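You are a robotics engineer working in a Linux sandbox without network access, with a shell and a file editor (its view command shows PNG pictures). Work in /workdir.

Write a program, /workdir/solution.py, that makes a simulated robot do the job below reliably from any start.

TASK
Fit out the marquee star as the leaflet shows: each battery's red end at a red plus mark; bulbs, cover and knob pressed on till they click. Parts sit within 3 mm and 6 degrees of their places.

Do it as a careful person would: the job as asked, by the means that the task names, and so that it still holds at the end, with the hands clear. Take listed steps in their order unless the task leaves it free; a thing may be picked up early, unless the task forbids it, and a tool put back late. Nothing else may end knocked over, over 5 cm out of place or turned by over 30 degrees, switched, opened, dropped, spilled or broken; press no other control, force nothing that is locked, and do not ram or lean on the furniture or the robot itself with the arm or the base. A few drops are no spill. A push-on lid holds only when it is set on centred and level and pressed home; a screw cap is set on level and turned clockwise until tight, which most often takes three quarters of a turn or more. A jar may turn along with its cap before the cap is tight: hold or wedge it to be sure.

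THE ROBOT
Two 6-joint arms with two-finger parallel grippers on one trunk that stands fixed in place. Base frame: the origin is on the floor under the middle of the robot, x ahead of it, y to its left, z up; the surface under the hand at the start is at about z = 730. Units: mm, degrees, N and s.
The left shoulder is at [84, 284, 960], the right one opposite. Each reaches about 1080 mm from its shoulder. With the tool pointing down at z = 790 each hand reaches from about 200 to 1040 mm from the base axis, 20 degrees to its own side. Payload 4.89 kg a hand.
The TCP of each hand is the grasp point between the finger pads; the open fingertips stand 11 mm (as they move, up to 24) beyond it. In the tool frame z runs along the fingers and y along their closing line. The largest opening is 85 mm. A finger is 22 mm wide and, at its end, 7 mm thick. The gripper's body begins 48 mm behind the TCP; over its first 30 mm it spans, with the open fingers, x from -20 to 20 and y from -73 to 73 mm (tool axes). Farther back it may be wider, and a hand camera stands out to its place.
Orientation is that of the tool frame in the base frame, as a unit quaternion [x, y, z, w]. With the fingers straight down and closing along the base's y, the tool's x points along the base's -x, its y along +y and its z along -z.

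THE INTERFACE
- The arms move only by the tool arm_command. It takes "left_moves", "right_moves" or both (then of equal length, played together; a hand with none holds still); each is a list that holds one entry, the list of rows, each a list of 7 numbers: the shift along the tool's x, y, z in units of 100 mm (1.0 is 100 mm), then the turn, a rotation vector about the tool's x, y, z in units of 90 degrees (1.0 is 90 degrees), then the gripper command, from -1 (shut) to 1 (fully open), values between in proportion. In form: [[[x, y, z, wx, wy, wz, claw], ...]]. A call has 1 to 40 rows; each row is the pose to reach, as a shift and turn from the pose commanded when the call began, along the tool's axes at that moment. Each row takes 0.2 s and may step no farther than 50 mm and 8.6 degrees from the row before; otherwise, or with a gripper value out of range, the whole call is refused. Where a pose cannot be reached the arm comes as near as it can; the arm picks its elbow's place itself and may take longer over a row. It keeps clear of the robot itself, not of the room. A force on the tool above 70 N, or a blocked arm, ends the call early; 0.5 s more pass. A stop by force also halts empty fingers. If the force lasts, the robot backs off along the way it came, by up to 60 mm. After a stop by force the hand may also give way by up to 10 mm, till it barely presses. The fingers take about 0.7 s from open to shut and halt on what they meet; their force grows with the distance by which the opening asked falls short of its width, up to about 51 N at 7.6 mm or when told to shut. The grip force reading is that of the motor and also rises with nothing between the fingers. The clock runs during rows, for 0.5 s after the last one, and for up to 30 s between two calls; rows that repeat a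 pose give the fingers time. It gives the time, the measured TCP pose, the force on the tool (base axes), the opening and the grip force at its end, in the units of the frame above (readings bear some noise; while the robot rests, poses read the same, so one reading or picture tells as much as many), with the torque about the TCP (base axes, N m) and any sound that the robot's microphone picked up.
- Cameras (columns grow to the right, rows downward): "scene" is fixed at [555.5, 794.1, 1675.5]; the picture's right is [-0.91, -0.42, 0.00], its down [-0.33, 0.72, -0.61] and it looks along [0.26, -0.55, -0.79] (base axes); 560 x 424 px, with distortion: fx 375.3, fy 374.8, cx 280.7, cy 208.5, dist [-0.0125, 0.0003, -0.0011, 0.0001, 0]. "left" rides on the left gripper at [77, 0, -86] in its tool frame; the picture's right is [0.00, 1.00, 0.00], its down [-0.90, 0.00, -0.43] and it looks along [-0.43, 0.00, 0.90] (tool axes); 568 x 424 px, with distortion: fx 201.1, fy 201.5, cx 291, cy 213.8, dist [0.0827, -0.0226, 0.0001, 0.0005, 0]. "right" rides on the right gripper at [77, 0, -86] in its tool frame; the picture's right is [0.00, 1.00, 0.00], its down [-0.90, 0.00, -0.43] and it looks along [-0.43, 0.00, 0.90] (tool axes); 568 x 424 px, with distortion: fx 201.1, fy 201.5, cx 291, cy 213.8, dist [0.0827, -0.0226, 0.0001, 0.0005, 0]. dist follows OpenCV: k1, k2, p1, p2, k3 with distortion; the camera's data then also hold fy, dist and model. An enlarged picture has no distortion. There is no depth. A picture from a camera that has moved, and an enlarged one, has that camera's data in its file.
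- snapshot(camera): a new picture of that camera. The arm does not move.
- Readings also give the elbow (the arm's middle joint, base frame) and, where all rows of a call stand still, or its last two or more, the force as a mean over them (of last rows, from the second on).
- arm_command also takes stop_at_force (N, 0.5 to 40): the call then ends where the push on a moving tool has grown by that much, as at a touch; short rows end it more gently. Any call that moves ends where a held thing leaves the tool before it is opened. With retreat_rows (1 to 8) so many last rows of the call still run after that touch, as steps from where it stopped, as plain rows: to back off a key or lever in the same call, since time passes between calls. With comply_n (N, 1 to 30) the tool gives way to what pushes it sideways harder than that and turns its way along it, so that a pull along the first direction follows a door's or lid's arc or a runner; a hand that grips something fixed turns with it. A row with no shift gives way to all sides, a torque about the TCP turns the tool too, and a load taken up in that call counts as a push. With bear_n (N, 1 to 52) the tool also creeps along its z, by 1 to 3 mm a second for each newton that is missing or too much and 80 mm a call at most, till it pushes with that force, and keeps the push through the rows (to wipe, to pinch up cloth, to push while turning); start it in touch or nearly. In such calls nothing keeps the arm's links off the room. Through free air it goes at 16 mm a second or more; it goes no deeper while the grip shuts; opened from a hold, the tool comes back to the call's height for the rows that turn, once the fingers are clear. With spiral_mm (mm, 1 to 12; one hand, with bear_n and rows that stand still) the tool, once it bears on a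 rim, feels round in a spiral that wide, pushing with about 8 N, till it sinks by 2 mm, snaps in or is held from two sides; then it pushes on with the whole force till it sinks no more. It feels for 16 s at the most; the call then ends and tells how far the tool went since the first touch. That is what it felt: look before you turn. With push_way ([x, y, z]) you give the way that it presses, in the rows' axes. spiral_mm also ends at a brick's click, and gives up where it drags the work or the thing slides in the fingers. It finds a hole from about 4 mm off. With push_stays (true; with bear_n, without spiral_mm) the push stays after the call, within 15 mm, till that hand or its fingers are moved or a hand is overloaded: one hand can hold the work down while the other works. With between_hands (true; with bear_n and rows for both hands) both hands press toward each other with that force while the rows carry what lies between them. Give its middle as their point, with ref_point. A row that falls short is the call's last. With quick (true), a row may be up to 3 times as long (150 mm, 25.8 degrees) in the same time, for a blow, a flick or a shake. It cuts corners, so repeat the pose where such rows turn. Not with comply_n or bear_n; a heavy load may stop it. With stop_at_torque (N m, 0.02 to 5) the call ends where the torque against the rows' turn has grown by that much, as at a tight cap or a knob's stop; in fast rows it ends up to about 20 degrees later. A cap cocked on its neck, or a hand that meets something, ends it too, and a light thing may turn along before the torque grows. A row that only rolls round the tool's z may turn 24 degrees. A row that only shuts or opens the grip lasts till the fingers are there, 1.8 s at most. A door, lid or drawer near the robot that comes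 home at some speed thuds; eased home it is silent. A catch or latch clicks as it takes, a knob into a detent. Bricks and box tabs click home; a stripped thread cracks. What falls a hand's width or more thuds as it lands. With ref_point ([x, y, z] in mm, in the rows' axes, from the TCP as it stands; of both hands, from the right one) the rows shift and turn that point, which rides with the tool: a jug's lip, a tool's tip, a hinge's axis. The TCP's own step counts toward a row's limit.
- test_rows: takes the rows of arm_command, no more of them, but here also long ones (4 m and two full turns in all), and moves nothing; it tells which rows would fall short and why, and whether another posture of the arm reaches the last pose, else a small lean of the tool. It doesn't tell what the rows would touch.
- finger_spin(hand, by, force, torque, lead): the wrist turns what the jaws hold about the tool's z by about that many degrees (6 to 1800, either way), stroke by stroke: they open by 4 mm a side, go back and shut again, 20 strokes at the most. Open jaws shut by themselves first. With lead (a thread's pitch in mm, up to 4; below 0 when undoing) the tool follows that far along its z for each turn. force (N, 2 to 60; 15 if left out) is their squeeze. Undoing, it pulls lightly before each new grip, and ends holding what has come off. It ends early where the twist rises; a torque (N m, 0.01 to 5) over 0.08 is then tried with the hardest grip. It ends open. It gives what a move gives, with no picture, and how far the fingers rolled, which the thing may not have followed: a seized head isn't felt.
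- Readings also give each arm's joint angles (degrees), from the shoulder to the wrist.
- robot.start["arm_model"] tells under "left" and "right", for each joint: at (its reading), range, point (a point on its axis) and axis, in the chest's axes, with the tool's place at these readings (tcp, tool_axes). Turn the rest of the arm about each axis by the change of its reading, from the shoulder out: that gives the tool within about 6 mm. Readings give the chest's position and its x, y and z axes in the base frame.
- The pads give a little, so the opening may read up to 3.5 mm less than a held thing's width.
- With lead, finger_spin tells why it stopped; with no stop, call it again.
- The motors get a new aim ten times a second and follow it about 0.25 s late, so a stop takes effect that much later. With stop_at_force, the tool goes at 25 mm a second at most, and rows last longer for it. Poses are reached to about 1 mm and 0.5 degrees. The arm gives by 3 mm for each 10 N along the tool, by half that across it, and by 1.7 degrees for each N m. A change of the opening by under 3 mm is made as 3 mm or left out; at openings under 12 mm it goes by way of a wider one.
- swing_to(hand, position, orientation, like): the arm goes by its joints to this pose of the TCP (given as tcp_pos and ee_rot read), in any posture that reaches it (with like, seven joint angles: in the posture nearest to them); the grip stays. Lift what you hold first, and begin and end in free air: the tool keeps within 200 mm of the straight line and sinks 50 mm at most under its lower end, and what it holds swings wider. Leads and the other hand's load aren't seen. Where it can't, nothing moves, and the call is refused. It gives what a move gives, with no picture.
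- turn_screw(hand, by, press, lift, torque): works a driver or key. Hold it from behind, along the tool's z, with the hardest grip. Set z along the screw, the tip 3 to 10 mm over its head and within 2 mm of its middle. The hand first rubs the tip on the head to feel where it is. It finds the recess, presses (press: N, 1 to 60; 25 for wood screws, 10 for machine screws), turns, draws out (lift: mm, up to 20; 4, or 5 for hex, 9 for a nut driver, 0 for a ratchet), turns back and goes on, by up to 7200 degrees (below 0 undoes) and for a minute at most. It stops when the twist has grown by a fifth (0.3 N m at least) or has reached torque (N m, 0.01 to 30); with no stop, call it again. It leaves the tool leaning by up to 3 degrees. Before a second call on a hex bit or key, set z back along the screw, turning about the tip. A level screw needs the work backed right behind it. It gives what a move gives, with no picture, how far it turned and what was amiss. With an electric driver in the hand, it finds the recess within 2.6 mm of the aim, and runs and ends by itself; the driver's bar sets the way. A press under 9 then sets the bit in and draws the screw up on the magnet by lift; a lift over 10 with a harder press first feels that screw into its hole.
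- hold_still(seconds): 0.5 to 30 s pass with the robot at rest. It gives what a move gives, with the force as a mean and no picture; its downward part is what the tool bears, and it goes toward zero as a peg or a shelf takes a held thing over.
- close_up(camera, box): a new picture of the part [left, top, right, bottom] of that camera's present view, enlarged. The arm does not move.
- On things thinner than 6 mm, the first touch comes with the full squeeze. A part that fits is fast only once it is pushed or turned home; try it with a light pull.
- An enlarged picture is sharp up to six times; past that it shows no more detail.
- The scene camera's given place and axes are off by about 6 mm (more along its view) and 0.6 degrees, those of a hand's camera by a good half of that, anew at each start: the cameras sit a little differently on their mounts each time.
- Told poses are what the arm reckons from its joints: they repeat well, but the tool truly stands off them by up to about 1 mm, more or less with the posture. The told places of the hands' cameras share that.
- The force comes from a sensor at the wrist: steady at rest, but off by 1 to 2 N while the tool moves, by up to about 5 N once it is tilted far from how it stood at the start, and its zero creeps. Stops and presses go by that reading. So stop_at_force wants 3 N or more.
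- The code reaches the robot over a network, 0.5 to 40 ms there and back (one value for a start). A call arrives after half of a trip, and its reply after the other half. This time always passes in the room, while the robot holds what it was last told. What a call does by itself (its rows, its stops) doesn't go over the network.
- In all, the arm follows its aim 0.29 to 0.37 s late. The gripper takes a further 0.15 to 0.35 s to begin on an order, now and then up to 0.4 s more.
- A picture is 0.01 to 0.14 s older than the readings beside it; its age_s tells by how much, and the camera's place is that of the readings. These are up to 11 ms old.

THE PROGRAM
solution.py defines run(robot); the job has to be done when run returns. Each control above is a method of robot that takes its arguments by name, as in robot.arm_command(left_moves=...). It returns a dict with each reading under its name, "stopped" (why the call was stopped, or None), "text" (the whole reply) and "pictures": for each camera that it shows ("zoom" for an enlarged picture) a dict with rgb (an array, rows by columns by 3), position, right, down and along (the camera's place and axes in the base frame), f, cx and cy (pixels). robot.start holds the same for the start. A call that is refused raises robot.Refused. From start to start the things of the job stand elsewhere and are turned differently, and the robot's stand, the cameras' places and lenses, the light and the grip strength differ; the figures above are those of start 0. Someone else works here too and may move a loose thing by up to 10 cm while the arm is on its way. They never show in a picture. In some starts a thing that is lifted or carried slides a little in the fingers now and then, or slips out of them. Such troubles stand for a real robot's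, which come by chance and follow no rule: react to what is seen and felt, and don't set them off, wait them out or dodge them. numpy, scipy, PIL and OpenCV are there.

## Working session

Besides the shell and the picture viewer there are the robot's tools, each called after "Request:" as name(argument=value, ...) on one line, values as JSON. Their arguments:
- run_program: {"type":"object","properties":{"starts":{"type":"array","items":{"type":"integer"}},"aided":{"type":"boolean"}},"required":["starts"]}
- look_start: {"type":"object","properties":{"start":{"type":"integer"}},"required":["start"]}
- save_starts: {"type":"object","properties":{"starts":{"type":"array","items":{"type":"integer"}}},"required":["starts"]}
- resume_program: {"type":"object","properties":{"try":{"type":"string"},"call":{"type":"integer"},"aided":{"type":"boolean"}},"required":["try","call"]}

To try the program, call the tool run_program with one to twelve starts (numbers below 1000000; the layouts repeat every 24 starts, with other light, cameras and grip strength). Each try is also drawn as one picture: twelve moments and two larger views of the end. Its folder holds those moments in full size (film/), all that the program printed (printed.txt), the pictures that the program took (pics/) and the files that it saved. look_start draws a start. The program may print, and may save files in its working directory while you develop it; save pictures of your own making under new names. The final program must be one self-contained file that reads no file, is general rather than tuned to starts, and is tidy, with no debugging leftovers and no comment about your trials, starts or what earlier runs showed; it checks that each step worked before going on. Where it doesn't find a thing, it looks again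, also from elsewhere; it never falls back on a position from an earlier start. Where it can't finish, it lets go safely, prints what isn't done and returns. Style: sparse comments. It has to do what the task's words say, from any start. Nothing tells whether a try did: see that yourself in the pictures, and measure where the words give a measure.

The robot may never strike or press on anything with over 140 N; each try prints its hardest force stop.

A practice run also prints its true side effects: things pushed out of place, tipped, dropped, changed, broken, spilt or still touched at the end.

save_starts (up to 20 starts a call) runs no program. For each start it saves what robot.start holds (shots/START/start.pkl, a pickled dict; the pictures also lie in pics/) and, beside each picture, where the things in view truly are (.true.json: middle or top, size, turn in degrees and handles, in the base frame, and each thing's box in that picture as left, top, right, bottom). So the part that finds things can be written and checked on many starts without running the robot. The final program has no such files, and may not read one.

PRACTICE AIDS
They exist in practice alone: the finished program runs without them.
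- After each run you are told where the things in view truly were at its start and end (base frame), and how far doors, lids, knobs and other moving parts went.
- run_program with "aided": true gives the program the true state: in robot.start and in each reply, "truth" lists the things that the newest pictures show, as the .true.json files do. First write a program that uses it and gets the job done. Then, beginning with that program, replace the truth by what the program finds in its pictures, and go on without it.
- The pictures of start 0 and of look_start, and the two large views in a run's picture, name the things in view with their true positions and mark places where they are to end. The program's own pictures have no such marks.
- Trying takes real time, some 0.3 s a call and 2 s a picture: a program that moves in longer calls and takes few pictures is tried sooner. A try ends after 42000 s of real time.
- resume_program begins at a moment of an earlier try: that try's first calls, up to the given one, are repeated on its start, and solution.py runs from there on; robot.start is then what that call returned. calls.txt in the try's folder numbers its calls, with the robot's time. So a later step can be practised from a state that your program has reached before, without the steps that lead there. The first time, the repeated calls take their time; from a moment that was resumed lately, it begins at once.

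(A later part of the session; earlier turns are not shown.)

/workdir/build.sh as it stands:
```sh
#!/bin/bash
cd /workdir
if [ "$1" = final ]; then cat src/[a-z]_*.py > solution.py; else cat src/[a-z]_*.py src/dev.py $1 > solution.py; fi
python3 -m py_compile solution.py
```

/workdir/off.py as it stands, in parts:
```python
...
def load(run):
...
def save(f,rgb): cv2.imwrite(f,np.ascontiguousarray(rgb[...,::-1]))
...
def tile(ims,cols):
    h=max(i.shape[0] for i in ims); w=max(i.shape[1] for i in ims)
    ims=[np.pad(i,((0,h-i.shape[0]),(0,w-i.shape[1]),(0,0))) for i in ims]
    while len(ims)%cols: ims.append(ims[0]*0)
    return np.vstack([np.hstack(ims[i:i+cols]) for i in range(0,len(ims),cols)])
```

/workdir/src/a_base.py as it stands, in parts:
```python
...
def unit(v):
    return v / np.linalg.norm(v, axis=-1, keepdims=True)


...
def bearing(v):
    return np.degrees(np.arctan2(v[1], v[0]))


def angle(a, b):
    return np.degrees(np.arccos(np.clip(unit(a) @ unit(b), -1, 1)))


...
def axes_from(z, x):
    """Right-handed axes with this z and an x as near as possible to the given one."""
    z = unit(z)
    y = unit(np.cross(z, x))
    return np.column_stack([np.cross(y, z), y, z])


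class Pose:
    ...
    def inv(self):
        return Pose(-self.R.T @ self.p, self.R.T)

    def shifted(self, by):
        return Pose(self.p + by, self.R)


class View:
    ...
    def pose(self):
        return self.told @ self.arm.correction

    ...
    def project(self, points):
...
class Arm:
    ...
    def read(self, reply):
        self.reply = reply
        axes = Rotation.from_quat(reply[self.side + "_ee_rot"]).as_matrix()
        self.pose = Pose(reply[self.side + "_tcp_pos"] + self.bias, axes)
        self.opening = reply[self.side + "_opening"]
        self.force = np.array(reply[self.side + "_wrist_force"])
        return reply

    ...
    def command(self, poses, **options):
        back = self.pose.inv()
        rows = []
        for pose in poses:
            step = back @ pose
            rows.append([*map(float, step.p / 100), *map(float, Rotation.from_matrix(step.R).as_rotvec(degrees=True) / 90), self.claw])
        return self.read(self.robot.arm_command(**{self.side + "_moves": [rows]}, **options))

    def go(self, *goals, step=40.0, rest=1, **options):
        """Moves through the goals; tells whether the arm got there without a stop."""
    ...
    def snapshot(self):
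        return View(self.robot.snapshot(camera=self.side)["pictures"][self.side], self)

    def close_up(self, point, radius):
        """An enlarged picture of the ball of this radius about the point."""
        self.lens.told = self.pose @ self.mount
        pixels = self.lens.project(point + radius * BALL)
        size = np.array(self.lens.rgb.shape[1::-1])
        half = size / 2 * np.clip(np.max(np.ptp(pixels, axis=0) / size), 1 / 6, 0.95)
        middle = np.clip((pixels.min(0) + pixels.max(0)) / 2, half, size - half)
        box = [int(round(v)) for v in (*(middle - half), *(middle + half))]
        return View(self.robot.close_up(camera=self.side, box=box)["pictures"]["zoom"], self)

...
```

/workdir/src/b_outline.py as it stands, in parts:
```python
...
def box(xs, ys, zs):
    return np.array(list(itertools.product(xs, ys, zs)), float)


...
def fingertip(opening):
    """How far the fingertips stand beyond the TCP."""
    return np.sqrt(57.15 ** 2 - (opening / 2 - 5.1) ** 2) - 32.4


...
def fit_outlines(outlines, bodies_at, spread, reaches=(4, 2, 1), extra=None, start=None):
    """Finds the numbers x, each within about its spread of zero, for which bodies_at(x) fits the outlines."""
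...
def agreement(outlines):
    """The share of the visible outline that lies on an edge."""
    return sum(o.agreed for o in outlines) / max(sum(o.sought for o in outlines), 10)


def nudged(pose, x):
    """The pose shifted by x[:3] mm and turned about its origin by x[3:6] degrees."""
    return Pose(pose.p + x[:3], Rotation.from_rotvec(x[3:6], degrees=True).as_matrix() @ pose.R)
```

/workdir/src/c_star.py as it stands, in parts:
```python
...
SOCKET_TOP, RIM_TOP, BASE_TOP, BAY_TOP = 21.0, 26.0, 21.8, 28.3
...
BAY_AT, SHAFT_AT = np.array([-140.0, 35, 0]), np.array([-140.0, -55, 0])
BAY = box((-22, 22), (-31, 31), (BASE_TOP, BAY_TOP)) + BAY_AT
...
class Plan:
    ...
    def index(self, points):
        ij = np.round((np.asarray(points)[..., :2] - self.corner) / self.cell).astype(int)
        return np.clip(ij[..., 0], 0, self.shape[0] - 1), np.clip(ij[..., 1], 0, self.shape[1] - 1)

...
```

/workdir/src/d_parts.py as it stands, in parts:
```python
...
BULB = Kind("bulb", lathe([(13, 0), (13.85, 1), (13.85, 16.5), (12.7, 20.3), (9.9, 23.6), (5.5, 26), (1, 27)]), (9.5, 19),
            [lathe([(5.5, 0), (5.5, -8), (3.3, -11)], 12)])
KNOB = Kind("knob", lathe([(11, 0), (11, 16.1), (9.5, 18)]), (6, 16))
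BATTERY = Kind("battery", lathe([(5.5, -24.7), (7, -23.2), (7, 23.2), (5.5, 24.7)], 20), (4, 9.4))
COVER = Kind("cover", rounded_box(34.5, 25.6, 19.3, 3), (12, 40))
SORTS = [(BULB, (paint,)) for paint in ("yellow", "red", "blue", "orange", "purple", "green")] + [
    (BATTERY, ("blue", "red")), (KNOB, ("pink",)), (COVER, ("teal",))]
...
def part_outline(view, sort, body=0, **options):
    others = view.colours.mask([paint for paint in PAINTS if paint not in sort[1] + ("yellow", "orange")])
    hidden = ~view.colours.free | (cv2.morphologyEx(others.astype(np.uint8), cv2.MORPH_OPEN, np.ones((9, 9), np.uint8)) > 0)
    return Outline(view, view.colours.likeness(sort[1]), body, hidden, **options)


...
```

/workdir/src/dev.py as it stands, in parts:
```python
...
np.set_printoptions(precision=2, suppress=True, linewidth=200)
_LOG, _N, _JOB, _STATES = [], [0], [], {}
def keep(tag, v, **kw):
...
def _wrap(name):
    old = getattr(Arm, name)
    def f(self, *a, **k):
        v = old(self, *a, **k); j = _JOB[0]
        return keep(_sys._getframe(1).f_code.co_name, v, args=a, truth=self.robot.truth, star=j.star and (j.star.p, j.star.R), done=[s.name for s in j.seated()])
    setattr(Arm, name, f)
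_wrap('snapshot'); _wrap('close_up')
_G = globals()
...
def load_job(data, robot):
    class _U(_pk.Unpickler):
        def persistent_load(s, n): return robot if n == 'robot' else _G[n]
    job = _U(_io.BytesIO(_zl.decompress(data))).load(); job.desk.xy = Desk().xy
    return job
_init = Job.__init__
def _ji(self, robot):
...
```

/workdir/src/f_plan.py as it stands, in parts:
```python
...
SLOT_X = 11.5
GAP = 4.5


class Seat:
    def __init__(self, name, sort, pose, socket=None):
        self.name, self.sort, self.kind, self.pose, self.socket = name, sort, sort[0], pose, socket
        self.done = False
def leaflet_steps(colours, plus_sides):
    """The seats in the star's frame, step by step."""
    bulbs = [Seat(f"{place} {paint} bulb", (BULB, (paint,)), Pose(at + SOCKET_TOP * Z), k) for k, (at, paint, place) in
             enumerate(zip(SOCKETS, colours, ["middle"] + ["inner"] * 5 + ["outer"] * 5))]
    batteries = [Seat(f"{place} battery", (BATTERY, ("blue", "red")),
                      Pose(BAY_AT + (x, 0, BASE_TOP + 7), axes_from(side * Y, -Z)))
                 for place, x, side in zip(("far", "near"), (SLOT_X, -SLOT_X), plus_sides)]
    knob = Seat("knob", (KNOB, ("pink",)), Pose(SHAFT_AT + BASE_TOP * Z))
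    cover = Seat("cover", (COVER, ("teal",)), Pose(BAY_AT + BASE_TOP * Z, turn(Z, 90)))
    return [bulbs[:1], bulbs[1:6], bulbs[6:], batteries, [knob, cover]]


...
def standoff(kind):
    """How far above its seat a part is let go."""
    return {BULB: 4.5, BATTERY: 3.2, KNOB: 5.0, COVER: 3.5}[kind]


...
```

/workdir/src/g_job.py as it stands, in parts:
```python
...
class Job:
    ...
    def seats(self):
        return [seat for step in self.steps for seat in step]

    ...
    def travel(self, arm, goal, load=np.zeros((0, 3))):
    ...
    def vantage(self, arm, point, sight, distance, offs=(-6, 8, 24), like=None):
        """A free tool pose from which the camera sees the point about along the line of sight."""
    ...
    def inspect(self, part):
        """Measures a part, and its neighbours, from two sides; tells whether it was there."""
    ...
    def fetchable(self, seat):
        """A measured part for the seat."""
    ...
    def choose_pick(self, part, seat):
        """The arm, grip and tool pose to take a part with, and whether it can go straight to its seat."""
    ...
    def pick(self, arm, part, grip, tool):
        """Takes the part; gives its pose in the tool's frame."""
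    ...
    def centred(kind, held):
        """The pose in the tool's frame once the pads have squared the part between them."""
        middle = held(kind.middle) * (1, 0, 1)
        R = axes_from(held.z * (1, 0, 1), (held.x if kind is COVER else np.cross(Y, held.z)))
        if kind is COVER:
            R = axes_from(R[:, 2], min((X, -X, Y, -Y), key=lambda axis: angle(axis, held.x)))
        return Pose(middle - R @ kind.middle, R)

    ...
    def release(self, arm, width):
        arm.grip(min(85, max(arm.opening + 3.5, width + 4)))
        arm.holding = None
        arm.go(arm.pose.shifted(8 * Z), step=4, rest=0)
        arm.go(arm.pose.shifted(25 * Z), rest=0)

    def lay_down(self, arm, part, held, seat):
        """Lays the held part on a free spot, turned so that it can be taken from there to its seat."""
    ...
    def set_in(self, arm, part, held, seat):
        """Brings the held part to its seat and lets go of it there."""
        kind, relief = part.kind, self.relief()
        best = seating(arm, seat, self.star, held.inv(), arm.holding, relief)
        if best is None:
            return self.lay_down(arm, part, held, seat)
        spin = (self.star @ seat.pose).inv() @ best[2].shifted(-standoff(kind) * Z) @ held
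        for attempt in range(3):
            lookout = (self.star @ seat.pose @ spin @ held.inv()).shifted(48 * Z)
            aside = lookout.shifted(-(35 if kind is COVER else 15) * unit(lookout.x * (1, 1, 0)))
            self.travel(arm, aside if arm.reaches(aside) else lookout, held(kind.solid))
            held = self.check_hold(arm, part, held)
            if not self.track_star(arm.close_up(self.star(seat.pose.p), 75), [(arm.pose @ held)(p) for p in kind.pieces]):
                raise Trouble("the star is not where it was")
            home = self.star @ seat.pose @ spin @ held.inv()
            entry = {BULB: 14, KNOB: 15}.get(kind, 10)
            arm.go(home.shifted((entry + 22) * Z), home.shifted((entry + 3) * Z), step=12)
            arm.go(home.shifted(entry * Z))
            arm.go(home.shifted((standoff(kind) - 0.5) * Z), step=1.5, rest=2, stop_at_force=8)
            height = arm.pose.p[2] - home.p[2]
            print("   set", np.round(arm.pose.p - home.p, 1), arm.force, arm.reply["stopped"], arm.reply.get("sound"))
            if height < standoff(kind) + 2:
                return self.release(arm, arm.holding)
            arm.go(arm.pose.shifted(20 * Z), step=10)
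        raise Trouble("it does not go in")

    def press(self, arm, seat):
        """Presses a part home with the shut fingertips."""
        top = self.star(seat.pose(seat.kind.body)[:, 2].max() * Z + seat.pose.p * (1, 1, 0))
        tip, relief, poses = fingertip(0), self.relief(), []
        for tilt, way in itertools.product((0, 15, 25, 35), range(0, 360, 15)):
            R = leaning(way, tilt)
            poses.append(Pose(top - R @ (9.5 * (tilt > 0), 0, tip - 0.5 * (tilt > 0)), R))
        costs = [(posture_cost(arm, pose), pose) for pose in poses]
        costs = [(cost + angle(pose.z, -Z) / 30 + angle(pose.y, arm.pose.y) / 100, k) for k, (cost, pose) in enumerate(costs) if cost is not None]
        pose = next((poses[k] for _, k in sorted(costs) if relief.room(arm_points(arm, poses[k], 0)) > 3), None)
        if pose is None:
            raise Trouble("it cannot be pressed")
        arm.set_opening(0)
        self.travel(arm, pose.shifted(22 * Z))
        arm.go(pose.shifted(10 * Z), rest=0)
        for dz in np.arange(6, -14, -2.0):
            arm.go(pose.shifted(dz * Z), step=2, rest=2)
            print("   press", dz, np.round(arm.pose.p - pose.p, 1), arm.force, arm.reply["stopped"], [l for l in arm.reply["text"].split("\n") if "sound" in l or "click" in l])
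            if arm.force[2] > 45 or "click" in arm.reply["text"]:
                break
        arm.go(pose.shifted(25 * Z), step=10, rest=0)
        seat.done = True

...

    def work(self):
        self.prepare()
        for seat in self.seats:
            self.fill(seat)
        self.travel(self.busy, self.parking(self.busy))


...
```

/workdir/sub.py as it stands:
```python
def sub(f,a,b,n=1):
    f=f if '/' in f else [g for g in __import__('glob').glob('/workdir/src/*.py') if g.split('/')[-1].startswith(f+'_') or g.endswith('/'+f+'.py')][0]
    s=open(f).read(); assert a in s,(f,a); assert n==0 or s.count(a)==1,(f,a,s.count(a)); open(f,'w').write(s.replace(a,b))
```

Request:
resume_program(try="runs/010_start0", call=38, aided=true)

```text
start 0: the program ran to its end; ended at 335 s after 146 calls; force stops 0; side effects: star bulb5 is still touched; picture: runs/011_start0/film.png
truly, at the start (base frame, mm): marquee star middle [799.0, 100.0, 747.0], turned -90.0 degrees; star battery middle [699.0, -145.0, 750.0], turned -90.0 degrees; star battery middle [699.0, -250.0, 750.0], turned -90.0 degrees; marquee bulb middle [861.0, -367.0, 744.0], turned -36.0 degrees; marquee bulb middle [831.0, 485.0, 753.0], turned -111.0 degrees; marquee bulb middle [785.0, -135.0, 758.0], turned -90.0 degrees; marquee bulb middle [906.0, 545.0, 753.0], turned -37.0 degrees; marquee bulb middle [865.0, -135.0, 758.0], turned -90.0 degrees; marquee bulb middle [740.0, 413.0, 753.0], turned -111.0 degrees; marquee bulb middle [784.0, -265.0, 753.0], turned 46.0 degrees; marquee bulb middle [741.0, 622.0, 744.0], turned 125.0 degrees; marquee bulb middle [979.0, -325.0, 744.0], turned -6.0 degrees; marquee bulb middle [740.0, 367.0, 753.0], turned 149.0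 degrees; marquee bulb middle [884.0, 221.0, 744.0], turned 60.0 degrees; battery cover middle [665.0, 344.0, 748.0], turned 25.0 degrees; dimmer knob middle [627.0, 267.0, 741.0], turned 125.0 degrees
truly, at the end (base frame, mm): marquee star middle [799.0, 100.0, 747.0], turned -90.0 degrees; star battery middle [699.0, -145.0, 750.0], turned -90.0 degrees; star battery middle [699.0, -250.0, 750.0], turned -90.0 degrees; marquee bulb middle [812.0, 100.0, 761.0], turned 98.0 degrees; marquee bulb middle [717.0, 471.0, 753.0], turned -170.0 degrees; marquee bulb middle [785.0, -135.0, 758.0], turned -90.0 degrees; marquee bulb middle [906.0, 545.0, 753.0], turned -37.0 degrees; marquee bulb middle [865.0, -135.0, 758.0], turned -90.0 degrees; marquee bulb middle [827.0, 148.0, 761.0], turned 135.0 degrees; marquee bulb middle [862.0, 100.0, 761.0], turned 65.0 degrees; marquee bulb middle [741.0, 622.0, 744.0], turned 125.0 degrees; marquee bulb middle [979.0, -325.0, 744.0], turned -6.0 degrees; marquee bulb middle [740.0, 367.0, 753.0], turned 149.0 degrees; marquee bulb middle [884.0, 221.0, 744.0], turned 60.0 degrees; battery cover middle [665.0, 344.0, 748.0], turned 25.0 degrees; dimmer knob middle [627.0, 267.0, 741.0], turned 125.0 degrees
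 0.  5.6] [-0.2  0.   0.4] None []
   press 4.0 [0.3 0.1 4.6] [0.  0.2 1.5] None []
   press 2.0 [0.3 0.4 4.5] [0.  0.3 5.4] None []
   press 0.0 [0.  0.6 4.1] [-0.4 -0.4 11.5] None []
    [64] t=117 press ['heard: snap']
   press -2.0 [0.3 0.  3.3] [-1.3 -0.7 19.3] None []
   press -4.0 [0.5 0.2 3.2] [-3.7 -3.2 32.2] None []
   press -6.0 [0.4 0.1 3.1] [-5.1 -2.1 46.1] None []
== inner red bulb [call 67, view 5]
  pick right False [ 789. -269.  753.] [ 0.72 -0.69 -0.02] [-0.02  0.01 -1.  ]
   hold [ 0.3  0.3 -2.7 -0.   0.5  0. ] 0.67 27.2
  pick left False [827. 487. 753.] [-0.93  0.36  0.  ] [ 0.53 -0.2  -0.82]
   hold [-0.   0.1 -0.8 -0.   1.3 -0. ] 0.74 27.9
    [100] t=186 lay_down ["stopped in row 5 (left hand): the force on the tool changed by as much as was asked; the commanded pose now lies on the row's line, as far along as the tool got"]
  pick right True [ 760. -275.  753.] [0.16 0.99 0.04] [-0.13 -0.79 -0.6 ]
   hold [ 1.7  0.4  1.3  0.   2.5 -0. ] 1.0 27.9
   set [ 0.3 -0.6  3.7] [ 0.6  0.3 -0.2] None None
   press 6.0 [-0.  0.  6.] [-0.4  0.2  0. ] None []
   press 4.0 [-0.  -0.1  4.9] [-0.3  0.3  2.6] None []
   press 2.0 [-0.   0.2  4.8] [-1.1  0.1  6.5] None []
   press 0.0 [-0.   0.4  4.6] [-0.8 -0.1 12.4] None []
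    [131] t=239 press ['heard: snap']
   press -2.0 [-0.   0.   3.3] [-1.2 -1.1 21.9] None []
   press -4.0 [-0.   0.1  3.2] [-4.1 -3.  32.1] None []
   press -6.0 [0.2 0.1 3.1] [-6.7 -5.7 45.3] None []
== inner blue bulb [call 134, view 18]
  pick left False [736. 415. 753.] [-0.93  0.36  0.01] [ 0.47 -0.36 -0.81]
   hold [-0.7  0.1 -0.3 -0.   0.3 -0. ] 0.87 27.2
    [150] t=279 lay_down ["stopped in row 6 (left hand): the force on the tool changed by as much as was asked; the commanded pose now lies on the row's line, as far along as the tool got"]
  pick left True [767. 220. 744.] [0.18 0.98 0.01] [-0.14 -0.8  -0.58]
   hold [-0.2  0.  -0.5  0.  -0.3 -0. ] 0.98 27.6
   set [0.  0.5 4.3] [-0.3 -0.9  1. ] None None
   press 6.0 [0.7 0.3 6. ] [-0.3 -0.1  0.3] None []
   press 4.0 [-0.2 -0.1  3.6] [0.  0.2 0.3] None []
   press 2.0 [ 0.  -0.2  3.1] [0.  0.1 2.7] None []
   press 0.0 [ 0.2 -0.   3.3] [-0.4 -0.6  7.7] None []
   press -2.0 [ 0.2 -0.1  3.1] [-0.2  0.1 16.2] None []
    [181] t=329 press ['heard: snap']
   press -4.0 [ 0.1 -0.   2.2] [-3.   0.6 27.3] None []
   press -6.0 [ 0.2 -0.1  2.1] [-7.9  2.1 42.1] None []
   press -8.0 [ 0.2 -0.1  2. ] [-12.3   1.6  60.5] None []
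real 299 cpu 14 views 27 calls 184 sim 334.8
```

```bash
cd /workdir && head -20 runs/011*/printed.txt | cut -c1-200
cat > /tmp/v.py <<'E'
from off import *
vs,arms=load('011')
print([(i,v.tag,v.d['call']) for i,v in enumerate(vs)])
save('/tmp/a.png',cv2.resize(tile([v.rgb for v in vs[:27]],6),None,fx=.5,fy=.5,interpolation=cv2.INTER_AREA))
E
./py /tmp/v.py
```

```text
== middle yellow bulb [call 38, view 0]
  pick right True [ 858. -371.  743.] [-0.59 -0.81 -0.01] [ 0.48  0.67 -0.57]
   hold [ 0.7  0.3  0.5  0.  -0.3 -0. ] 0.81 27.6
   set [ 0.2 -0.4  3.6] [2.3 0.1 1. ] None None
   press 6.0 [0.3 0.  5.6] [-0.2  0.   0.4] None []
   press 4.0 [0.3 0.1 4.6] [0.  0.2 1.5] None []
   press 2.0 [0.3 0.4 4.5] [0.  0.3 5.4] None []
   press 0.0 [0.  0.6 4.1] [-0.4 -0.4 11.5] None []
    [64] t=117 press ['heard: snap']
   press -2.0 [0.3 0.  3.3] [-1.3 -0.7 19.3] None []
   press -4.0 [0.5 0.2 3.2] [-3.7 -3.2 32.2] None []
   press -6.0 [0.4 0.1 3.1] [-5.1 -2.1 46.1] None []
== inner red bulb [call 67, view 5]
  pick right False [ 789. -269.  753.] [ 0.72 -0.69 -0.02] [-0.02  0.01 -1.  ]
   hold [ 0.3  0.3 -2.7 -0.   0.5  0. ] 0.67 27.2
  pick left False [827. 487. 753.] [-0.93  0.36  0.  ] [ 0.53 -0.2  -0.82]
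   hold [-0.   0.1 -0.8 -0.   1.3 -0. ] 0.74 27.9
    [100] t=186 lay_down ["stopped in row 5 (left hand): the force on the tool changed by as much as was asked; the commanded pose now lies on the row's line, as far along as the tool got"]
  pick right True [ 760. -275.  753.] [0.16 0.99 0.04] [-0.13 -0.79 -0.6 ]
   hold [ 1.7  0.4  1.3  0.   2.5 -0. ] 1.0 27.9
[(0, 'inspect', 40), (1, 'inspect', 42), (2, 'pick', 44), (3, 'check_hold', 50), (4, 'set_in', 51), (5, 'inspect', 70), (6, 'inspect', 72), (7, 'pick', 74), (8, 'check_hold', 80), (9, 'inspect', 88), (10, 'inspect', 90), (11, 'pick', 92), (12, 'check_hold', 98), (13, 'inspect', 107), (14, 'inspect', 109), (15, 'pick', 111), (16, 'check_hold', 117), (17, 'set_in', 118), (18, 'inspect', 138), (19, 'inspect', 140), (20, 'pick', 142), (21, 'check_hold', 148), (22, 'inspect', 156), (23, 'inspect', 158), (24, 'pick', 160), (25, 'check_hold', 166), (26, 'set_in', 167)]
```

View /tmp/a.png

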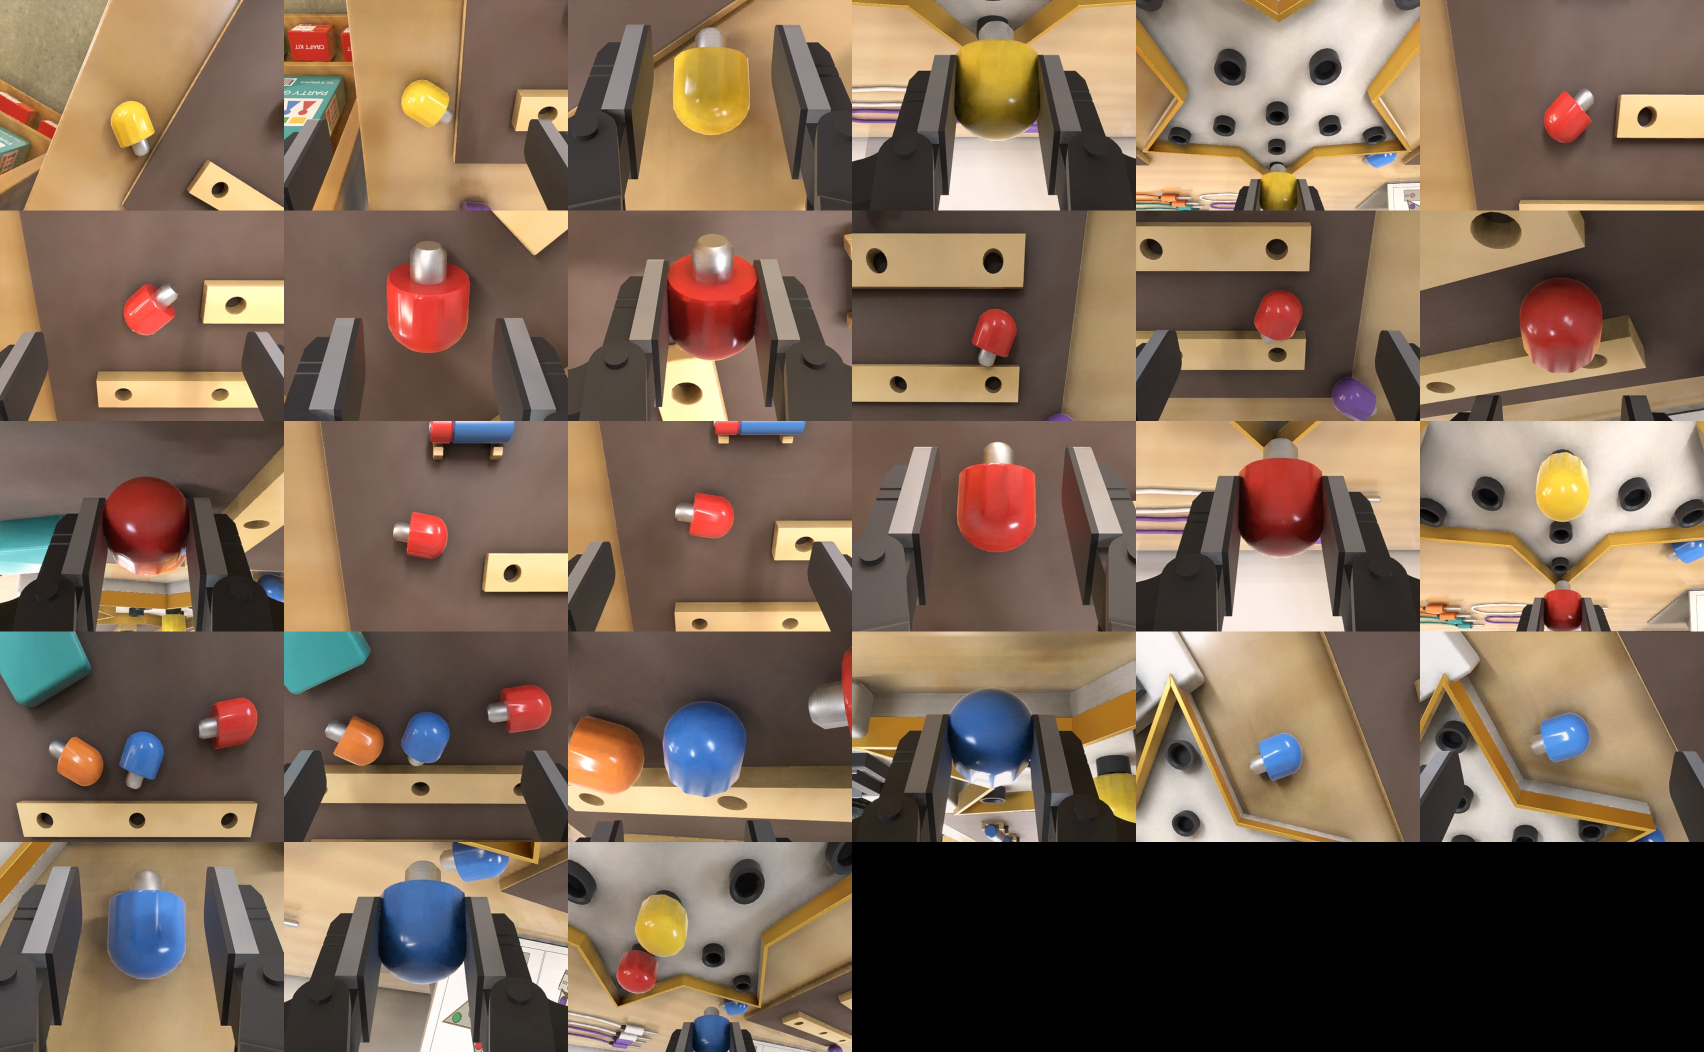

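```bash
cd /workdir && ./py - <<'E'
from sub import sub
s=open('src/g_job.py').read()
a=s.index("        arm.go(pose.shifted(10 * Z), rest=0)\n        for dz"); b=s.index("    def work(self)")
s=s[:a]+'''        arm.go(pose.shifted(9 * Z), rest=0)
        arm.go(pose.shifted(-5 * Z), step=2, stop_at_force=4)
        print("   touch", np.round(arm.pose.p - pose.p, 1), arm.force, np.round(angle(pose.z, -Z)))
        for force in (8,) if seat.kind is BATTERY else (12, 20, 28, 36, 50):
            reply = arm.command([arm.pose] * 6, bear_n=force, push_way=list(map(float, -Z @ arm.pose.R)))
            print("   press", force, np.round(arm.pose.p - pose.p, 1), arm.force)
            if "snap" in reply["text"]:
                break
        arm.go(pose.shifted(25 * Z), step=10, rest=0)
        print("   off", np.round(arm.pose.p - pose.p, 1), arm.force)
        seat.done = True

    def fill(self, seat):
        part = None
        for _ in range(3):
            part = part if part and self.inspect(part) else self.fetchable(seat)
            arm, grip, tool, direct = self.choose_pick(part, seat)
            print("  pick", arm.side, direct, np.round(part.at), np.round(part.pose.z, 2), np.round(tool.z, 2))
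            held = self.pick(arm, part, grip, tool)
            if direct:
                self.set_in(arm, part, held, seat)
                if part not in self.parts:
                    return self.press(arm, seat)
            else:
                self.lay_down(arm, part, held, seat)

'''+s[b:]
open('src/g_job.py','w').write(s)
sub('f','Pose(at + SOCKET_TOP * Z), k)','Pose(at + (SOCKET_TOP + 2) * Z), k)')
sub('f','{BULB: 4.5,','{BULB: 2.8,')
sub('dev',"l[:170]","l[:230].replace(\"the force on the tool changed by as much as was asked; the commanded pose now lies on the row's line, as far along as the tool got\", 'touch')")
E
cat > exp/a.py <<'E'

def work(self):
    self.parts = [p for p in self.parts if not (p.kind is COVER and p.at[1] < -400)]
    for seat in self.seats[11:] + self.seats[6:7]:
        self.fill(seat)
        arm = self.busy; arm.grip(85); at = self.star(seat.pose.p)
        self.travel(arm, self.vantage(arm, at, unit(X - Z), 170)); arm.close_up(at, 45)
Job.work = work
E
./build.sh exp/a.py; echo "010_start0 38" > resume.txt
```

```text
(no output)
```

Request:
resume_program(try="runs/010_start0", call=38, aided=true)

```text
start 0: the program ran to its end; ended at 203 s after 88 calls; force stops 0; side effects: star cell0 is still touched; picture: runs/012_start0/film.png
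truly, at the start (base frame, mm): marquee star middle [799.0, 100.0, 747.0], turned -90.0 degrees; star battery middle [699.0, -145.0, 750.0], turned -90.0 degrees; star battery middle [699.0, -250.0, 750.0], turned -90.0 degrees; marquee bulb middle [861.0, -367.0, 744.0], turned -36.0 degrees; marquee bulb middle [831.0, 485.0, 753.0], turned -111.0 degrees; marquee bulb middle [785.0, -135.0, 758.0], turned -90.0 degrees; marquee bulb middle [906.0, 545.0, 753.0], turned -37.0 degrees; marquee bulb middle [865.0, -135.0, 758.0], turned -90.0 degrees; marquee bulb middle [740.0, 413.0, 753.0], turned -111.0 degrees; marquee bulb middle [784.0, -265.0, 753.0], turned 46.0 degrees; marquee bulb middle [741.0, 622.0, 744.0], turned 125.0 degrees; marquee bulb middle [979.0, -325.0, 744.0], turned -6.0 degrees; marquee bulb middle [740.0, 367.0, 753.0], turned 149.0 degrees; marquee bulb middle [884.0, 221.0, 744.0], turned 60.0 degrees; battery cover middle [665.0, 344.0, 748.0], turned 25.0 degrees; dimmer knob middle [627.0, 267.0, 741.0], turned 125.0 degrees
truly, at the end (base frame, mm): marquee star middle [800.0, 100.0, 747.0], turned -90.0 degrees; star battery middle [661.0, 137.0, 786.0], turned 90.0 degrees; marquee bulb middle [861.0, -367.0, 744.0], turned -36.0 degrees; marquee bulb middle [831.0, 485.0, 753.0], turned -111.0 degrees; marquee bulb middle [785.0, -134.0, 758.0], turned -90.0 degrees; marquee bulb middle [906.0, 545.0, 753.0], turned -37.0 degrees; marquee bulb middle [865.0, -134.0, 758.0], turned -90.0 degrees; marquee bulb middle [740.0, 413.0, 753.0], turned -111.0 degrees; marquee bulb middle [784.0, -265.0, 753.0], turned 46.0 degrees; marquee bulb middle [741.0, 622.0, 744.0], turned 125.0 degrees; marquee bulb middle [979.0, -325.0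, 744.0], turned -6.0 degrees; marquee bulb middle [740.0, 367.0, 753.0], turned 149.0 degrees; marquee bulb middle [884.0, 221.0, 744.0], turned 60.0 degrees; battery cover middle [665.0, 344.0, 748.0], turned 25.0 degrees; dimmer knob middle [627.0, 267.0, 741.0], turned 125.0 degrees; left bulb board middle [780.0, 410.0, 739.0], turned -90.0 degrees
== far battery [call 38, view 0]
  pick right True [ 700. -144.  749.] [ 0.01 -1.   -0.01] [-0.    0.01 -1.  ]
   hold [ 0.7  0.6  0.2 -0.  -0.8  0.1] 1.0 13.7
    [53] t=93 lay_down ['stopped in row 3 (right hand): touch']
  pick right True [ 699. -131.  749.] [0.16 0.98 0.15] [ 0.02  0.15 -0.99]
   hold [ 0.4  0.5  0.1 -0.  -0.2  0.1] 1.0 13.7
    [71] t=122 lay_down ['stopped in row 4 (right hand): touch']
  pick right True [ 698. -132.  748.] [0.16 0.98 0.15] [ 0.02  0.14 -0.99]
   hold [ 0.7  0.6  0.3 -0.  -0.   0.1] 1.0 13.7
    [89] t=152 lay_down ['stopped in row 3 (right hand): touch']
== near battery [call 95, view 13]
  pick right True [ 699. -131.  750.] [0.14 0.98 0.16] [ 0.02  0.15 -0.99]
   hold [ 1.6  0.6  0.9 -0.   1.2  0.1] 1.0 13.7
    [111] t=186 set_in ['stopped in row 7 (right hand): touch']
   set [-0.3 -0.1  7.2] [0.5 0.3 0.6] stopped in row 7 (right hand): the force on the tool changed by as much as was asked; the commanded pose now lies on the row's line, as far along as the tool got None
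   hold [-0.   0.1  0.   0.  -0.4 -0. ] 1.0 13.7
    [118] t=194 set_in ['stopped in row 8 (right hand): touch']
   set [ 0.5 -0.2  7.4] [-0.2  0.3  1.1] stopped in row 8 (right hand): the force on the tool changed by as much as was asked; the commanded pose now lies on the row's line, as far along as the tool got None
   hold [-0.   0.1  0.1  0.  -0.2 -0. ] 0.97 13.7
    [125] t=202 set_in ['stopped in row 7 (right hand): touch']
   set [-0.3 -0.2  7.4] [0.3 0.4 0.2] stopped in row 7 (right hand): the force on the tool changed by as much as was asked; the commanded pose now lies on the row's line, as far along as the tool got None
Traceback (most recent call last):
  File "solution.py", line 1524, in run
    job.work()
    ~~~~~~~~^^
  File "solution.py", line 1534, in work
    self.fill(seat)
    ~~~~~~~~~^^^^^^
  File "solution.py", line 1512, in _jf
    checkpoint(self, seat.name); return _fill(self, seat)
                                        ~~~~~^^^^^^^^^^^^
  File "solution.py", line 1441, in fill
    self.set_in(arm, part, held, seat)
    ~~~~~~~~~~~^^^^^^^^^^^^^^^^^^^^^^^
  File "solution.py", line 1405, in set_in
    raise Trouble("it does not go in")
<run_path>.Trouble: it does not go in

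real 120 cpu 7 views 22 calls 126 sim 203.4
```

```bash
cd /workdir && cat > sheet.py <<'E'
from off import *
run=sys.argv[1]; vs,arms=load(run)
sel=eval('np.r_[%s]'%sys.argv[2]) if len(sys.argv)>2 else range(len(vs))
cols=int(sys.argv[3]) if len(sys.argv)>3 else 6
ims=[]
for i in sel:
    v=vs[i]; im=v.rgb.copy(); s=min(1,1700/568/cols)
    im=cv2.resize(im,None,fx=s,fy=s,interpolation=cv2.INTER_AREA)
    cv2.putText(im,'%d %s %s c%d'%(i,v.tag,v.arm.side[0],v.d['call']),(3,12),0,.42,(255,255,0),1); ims.append(im)
save('/tmp/a.png',tile(ims,cols))
E
./py sheet.py 012 0:5,13:22 5
```

```text
(no output)
```

View /tmp/a.png

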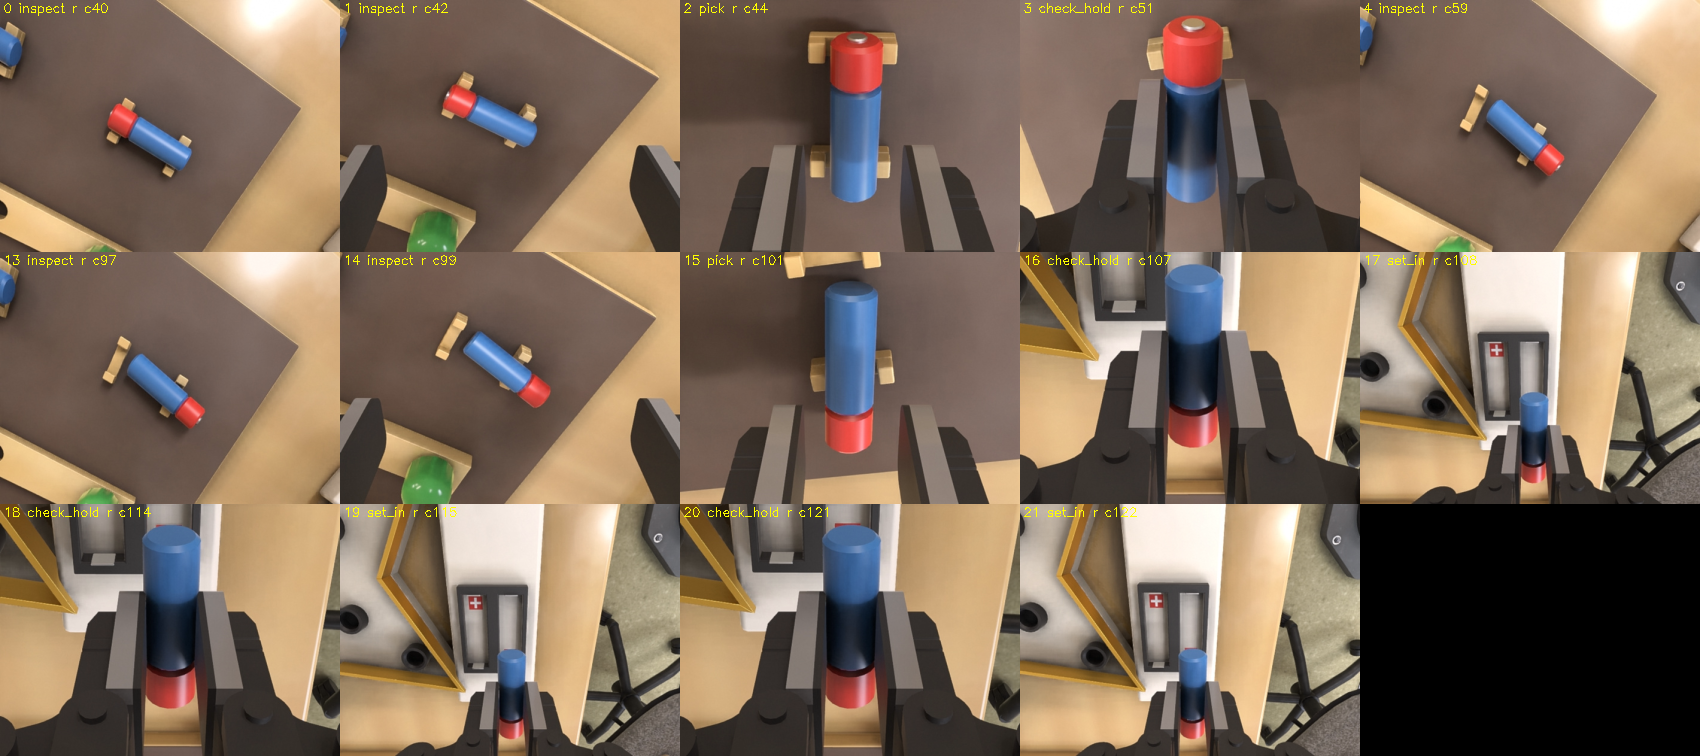

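```bash
cd /workdir && cat >> off.py <<'E'
def draw(im,v,body,col=(0,255,0),s=1):
    uv=(v.project(body)+.5)*s-.5; h=cv2.convexHull((uv*16).round().astype(np.int32))
    cv2.polylines(im,[h],True,col,1,cv2.LINE_AA,4); return im
def big(v,s=2): return cv2.resize(v.rgb,None,fx=s,fy=s,interpolation=cv2.INTER_CUBIC)
def state(run,call):
    exec(open('/workdir/src/dev.py').read().split('_init = Job')[0].replace("_wrap('snapshot'); _wrap('close_up')",""),globals())
    return load_job(pickle.load(open(glob.glob(f'/workdir/runs/{run}*/states.pkl')[0],'rb'))[call],None)
E
cat > /tmp/v.py <<'E'
from off import *
vs,arms=load('012')
for i in (17,19,21): print(vs[i].d['star'][0],bearing(vs[i].d['star'][1][:,0]))
v=vs[19]; star=Pose(*vs[20].d['star'])
im=big(v,4); draw(im,v,star(BAY),s=4)
for x in (11.5,-11.5):
    draw(im,v,star(box((x-7.75,x+7.75),(-26,26),(BAY_TOP,))+BAY_AT),(255,255,0),4)
im=im[550:1400,800:1600]
v=vs[18]; at=v.d['args'][0]; print(v.tool.inv()(at))
j=state('012',95)
held=Pose(v.tool.inv()(at),axes_from(-X,Z))
im2=big(v,2); draw(im2,v,(v.tool@held)(BATTERY.body),s=2)
o=v.opening;t=fingertip(o)
for s in (1,-1): draw(im2,v,v.tool(box((11,),(s*o/2,s*(o/2+7)),(t-37.5,t))),(255,255,0),2)
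save('/tmp/a.png',tile([im,im2[:,168:968]],2))
E
./py /tmp/v.py
```

```text
[813.15  99.87 730.  ] 0.030115265877575077
[812.81 100.31 729.91] 0.11549952186533924
[813.12 100.77 729.97] 0.13423962756394855
[ 3.16  0.87 23.13]
```

View /tmp/a.png

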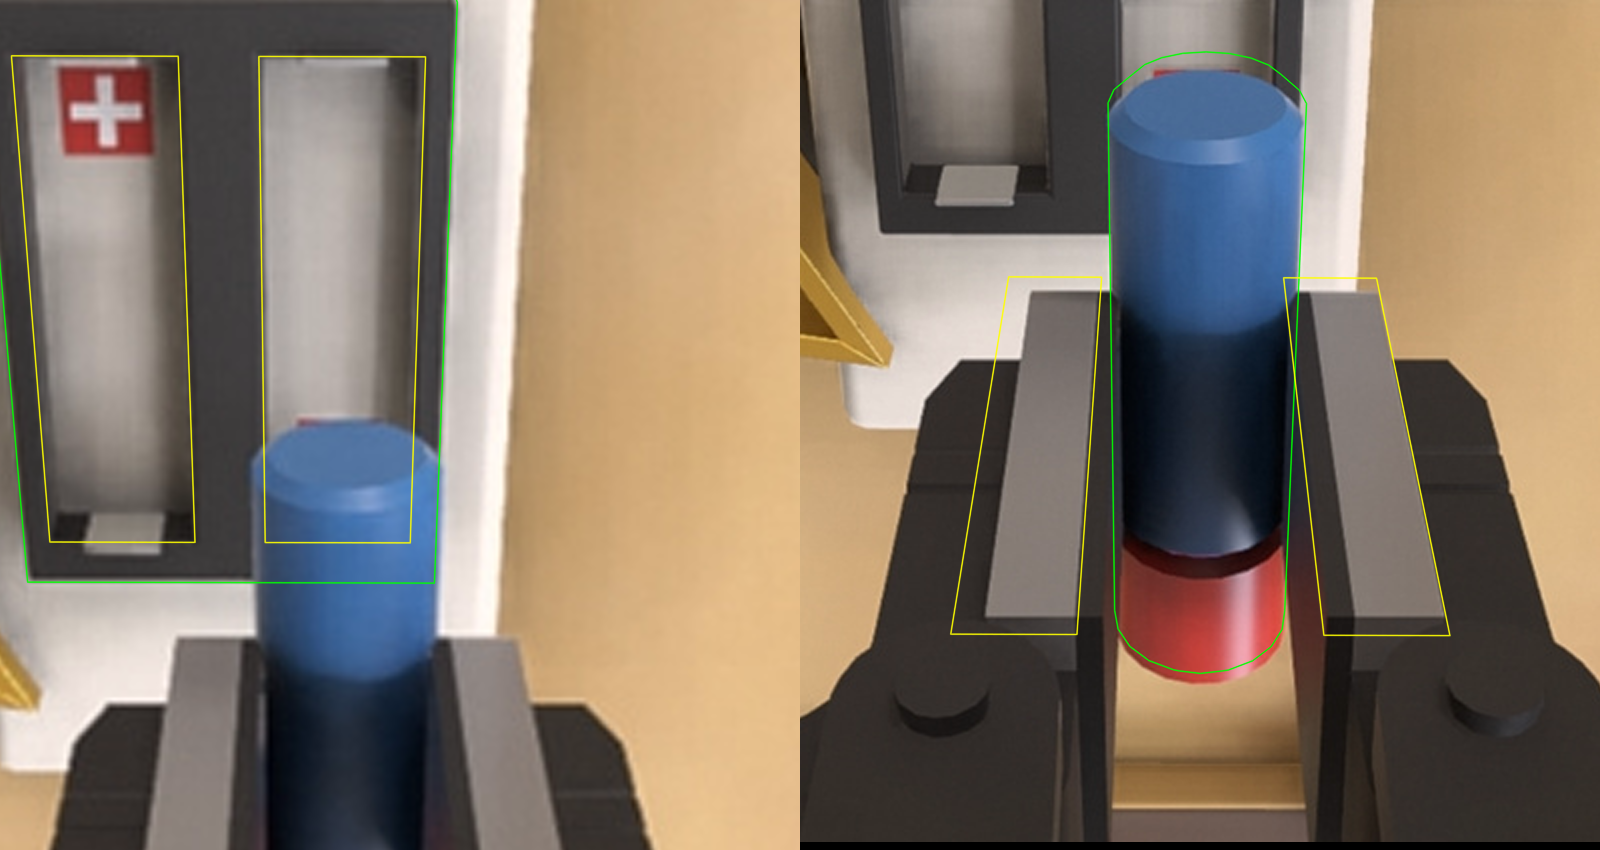

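```bash
cd /workdir && cat > /tmp/v.py <<'E'
from off import *
vs,arms=load('012')
sort=SORTS[6]; ims=[]
for i in (3,16,18):
    v=vs[i]; at=v.d['args'][0]; p=v.tool.inv()(at); print(i,p)
    held=Pose(p,axes_from(-X if i>3 else X,Z))
    o=part_outline(v,sort)
    x=fit_outlines([o],lambda x:[(v.tool@nudged(held,x))(BATTERY.body)],[1.2,.5,1.2,.5,3,.5],(3,1.5,1,.6))
    print(x,agreement([o]),o.sought,o.agreed)
    im=big(v,2); draw(im,v,(v.tool@nudged(held,x))(BATTERY.body),s=2)
    for e in o.edge: cv2.circle(im,tuple(int(round(2*c+.5)) for c in e),3,(255,255,0),-1)
    ims.append(im[:,300:836])
save('/tmp/a.png',tile(ims,3))
E
./py /tmp/v.py
```

```text
3 [ 0.69  1.28 22.62]
[ 0.38 -0.3  -0.05  0.   -1.   -0.06] 1.0 40 40
16 [ 1.64  0.39 22.25]
[0.4  0.27 0.56 0.   0.89 0.02] 0.975 40 39
18 [ 3.16  0.87 23.13]
[-1.03 -0.07 -0.29  0.    0.67 -0.05] 1.0 39 39
```

View /tmp/a.png

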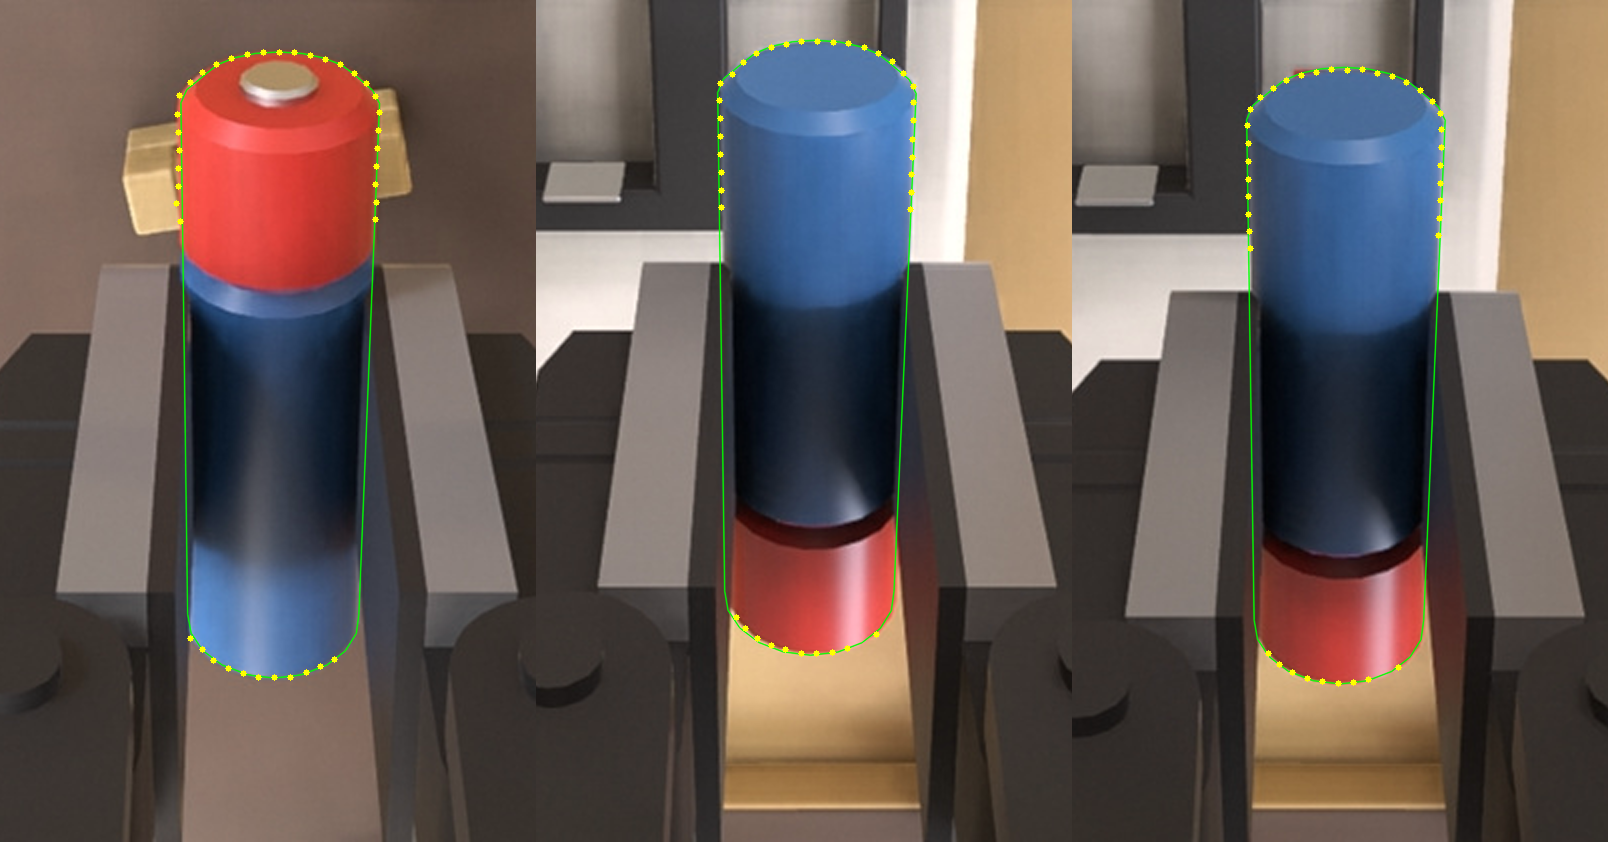

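```bash
cd /workdir && ./py - <<'E'
from sub import sub
sub('g','''        R = axes_from(held.z * (1, 0, 1), (held.x if kind is COVER else np.cross(Y, held.z)))
''','''        R = axes_from(held.z * (1, 0, 1), {COVER: held.x, BATTERY: Z}.get(kind, Y))
''')
sub('f','Pose(BAY_AT + (x, 0, BASE_TOP + 7), axes_from','Pose(BAY_AT + (x, -0.5 * side, BASE_TOP + 7), axes_from')
sub('a','''self.robot.snapshot(camera=self.side)["pictures"]''','''self.read(self.robot.snapshot(camera=self.side))["pictures"]''')
sub('a','''self.robot.close_up(camera=self.side, box=box)["pictures"]''','''self.read(self.robot.close_up(camera=self.side, box=box))["pictures"]''')
sub('g','''            arm.go(home.shifted(entry * Z))
            arm.go(home.shifted((standoff(kind) - 0.5) * Z), step=1.5, rest=2, stop_at_force=8)
            height = arm.pose.p[2] - home.p[2]
            print("   set", np.round(arm.pose.p - home.p, 1), arm.force, arm.reply["stopped"], arm.reply.get("sound"))
            if height < standoff(kind) + 2:
                return self.release(arm, arm.holding)
''','''            for miss in SEARCH[kind]:
                aim = home.shifted(self.star.R @ (*miss, 0))
                arm.go(aim.shifted(entry * Z), step=3, rest=2)
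                arm.go(aim.shifted((standoff(kind) - 0.5) * Z), step=1.5, rest=2, stop_at_force=6)
                height = arm.pose.p[2] - home.p[2]
                print("   set", miss, np.round(arm.pose.p - home.p, 1), arm.force)
                if height < standoff(kind) + 2:
                    return self.release(arm, arm.holding)
''')
sub('f','''GAP = 4.5
''','''GAP = 4.5
# Where round its seat a part is tried in turn, in the star's axes.
CROSS = np.array([(0, 0), (1, 0), (-1, 0), (0, 1), (0, -1)])
SEARCH = {BULB: 3 * CROSS, KNOB: 2 * CROSS, BATTERY: [(0, y) for y in (0, 1.2, -1.2, 2.4, -2.4)],
          COVER: 1.2 * np.vstack([CROSS, [(1, 1), (-1, -1), (1, -1), (-1, 1)]])}
''')
sub('dev','''        v = old(self, *a, **k); j = _JOB[0]
''','''        p0 = self.pose; v = old(self, *a, **k); j = _JOB[0]
        if _SETTLE: print('      settle', self.pose.p - p0.p, v.tool.p - self.pose.p)
''')
sub('dev','_LOG, _N,','_SETTLE = False\n_LOG, _N,')
E
echo "_SETTLE = True" >> exp/a.py
./build.sh exp/a.py; echo "010_start0 38" > resume.txt
```

```text
(no output)
```

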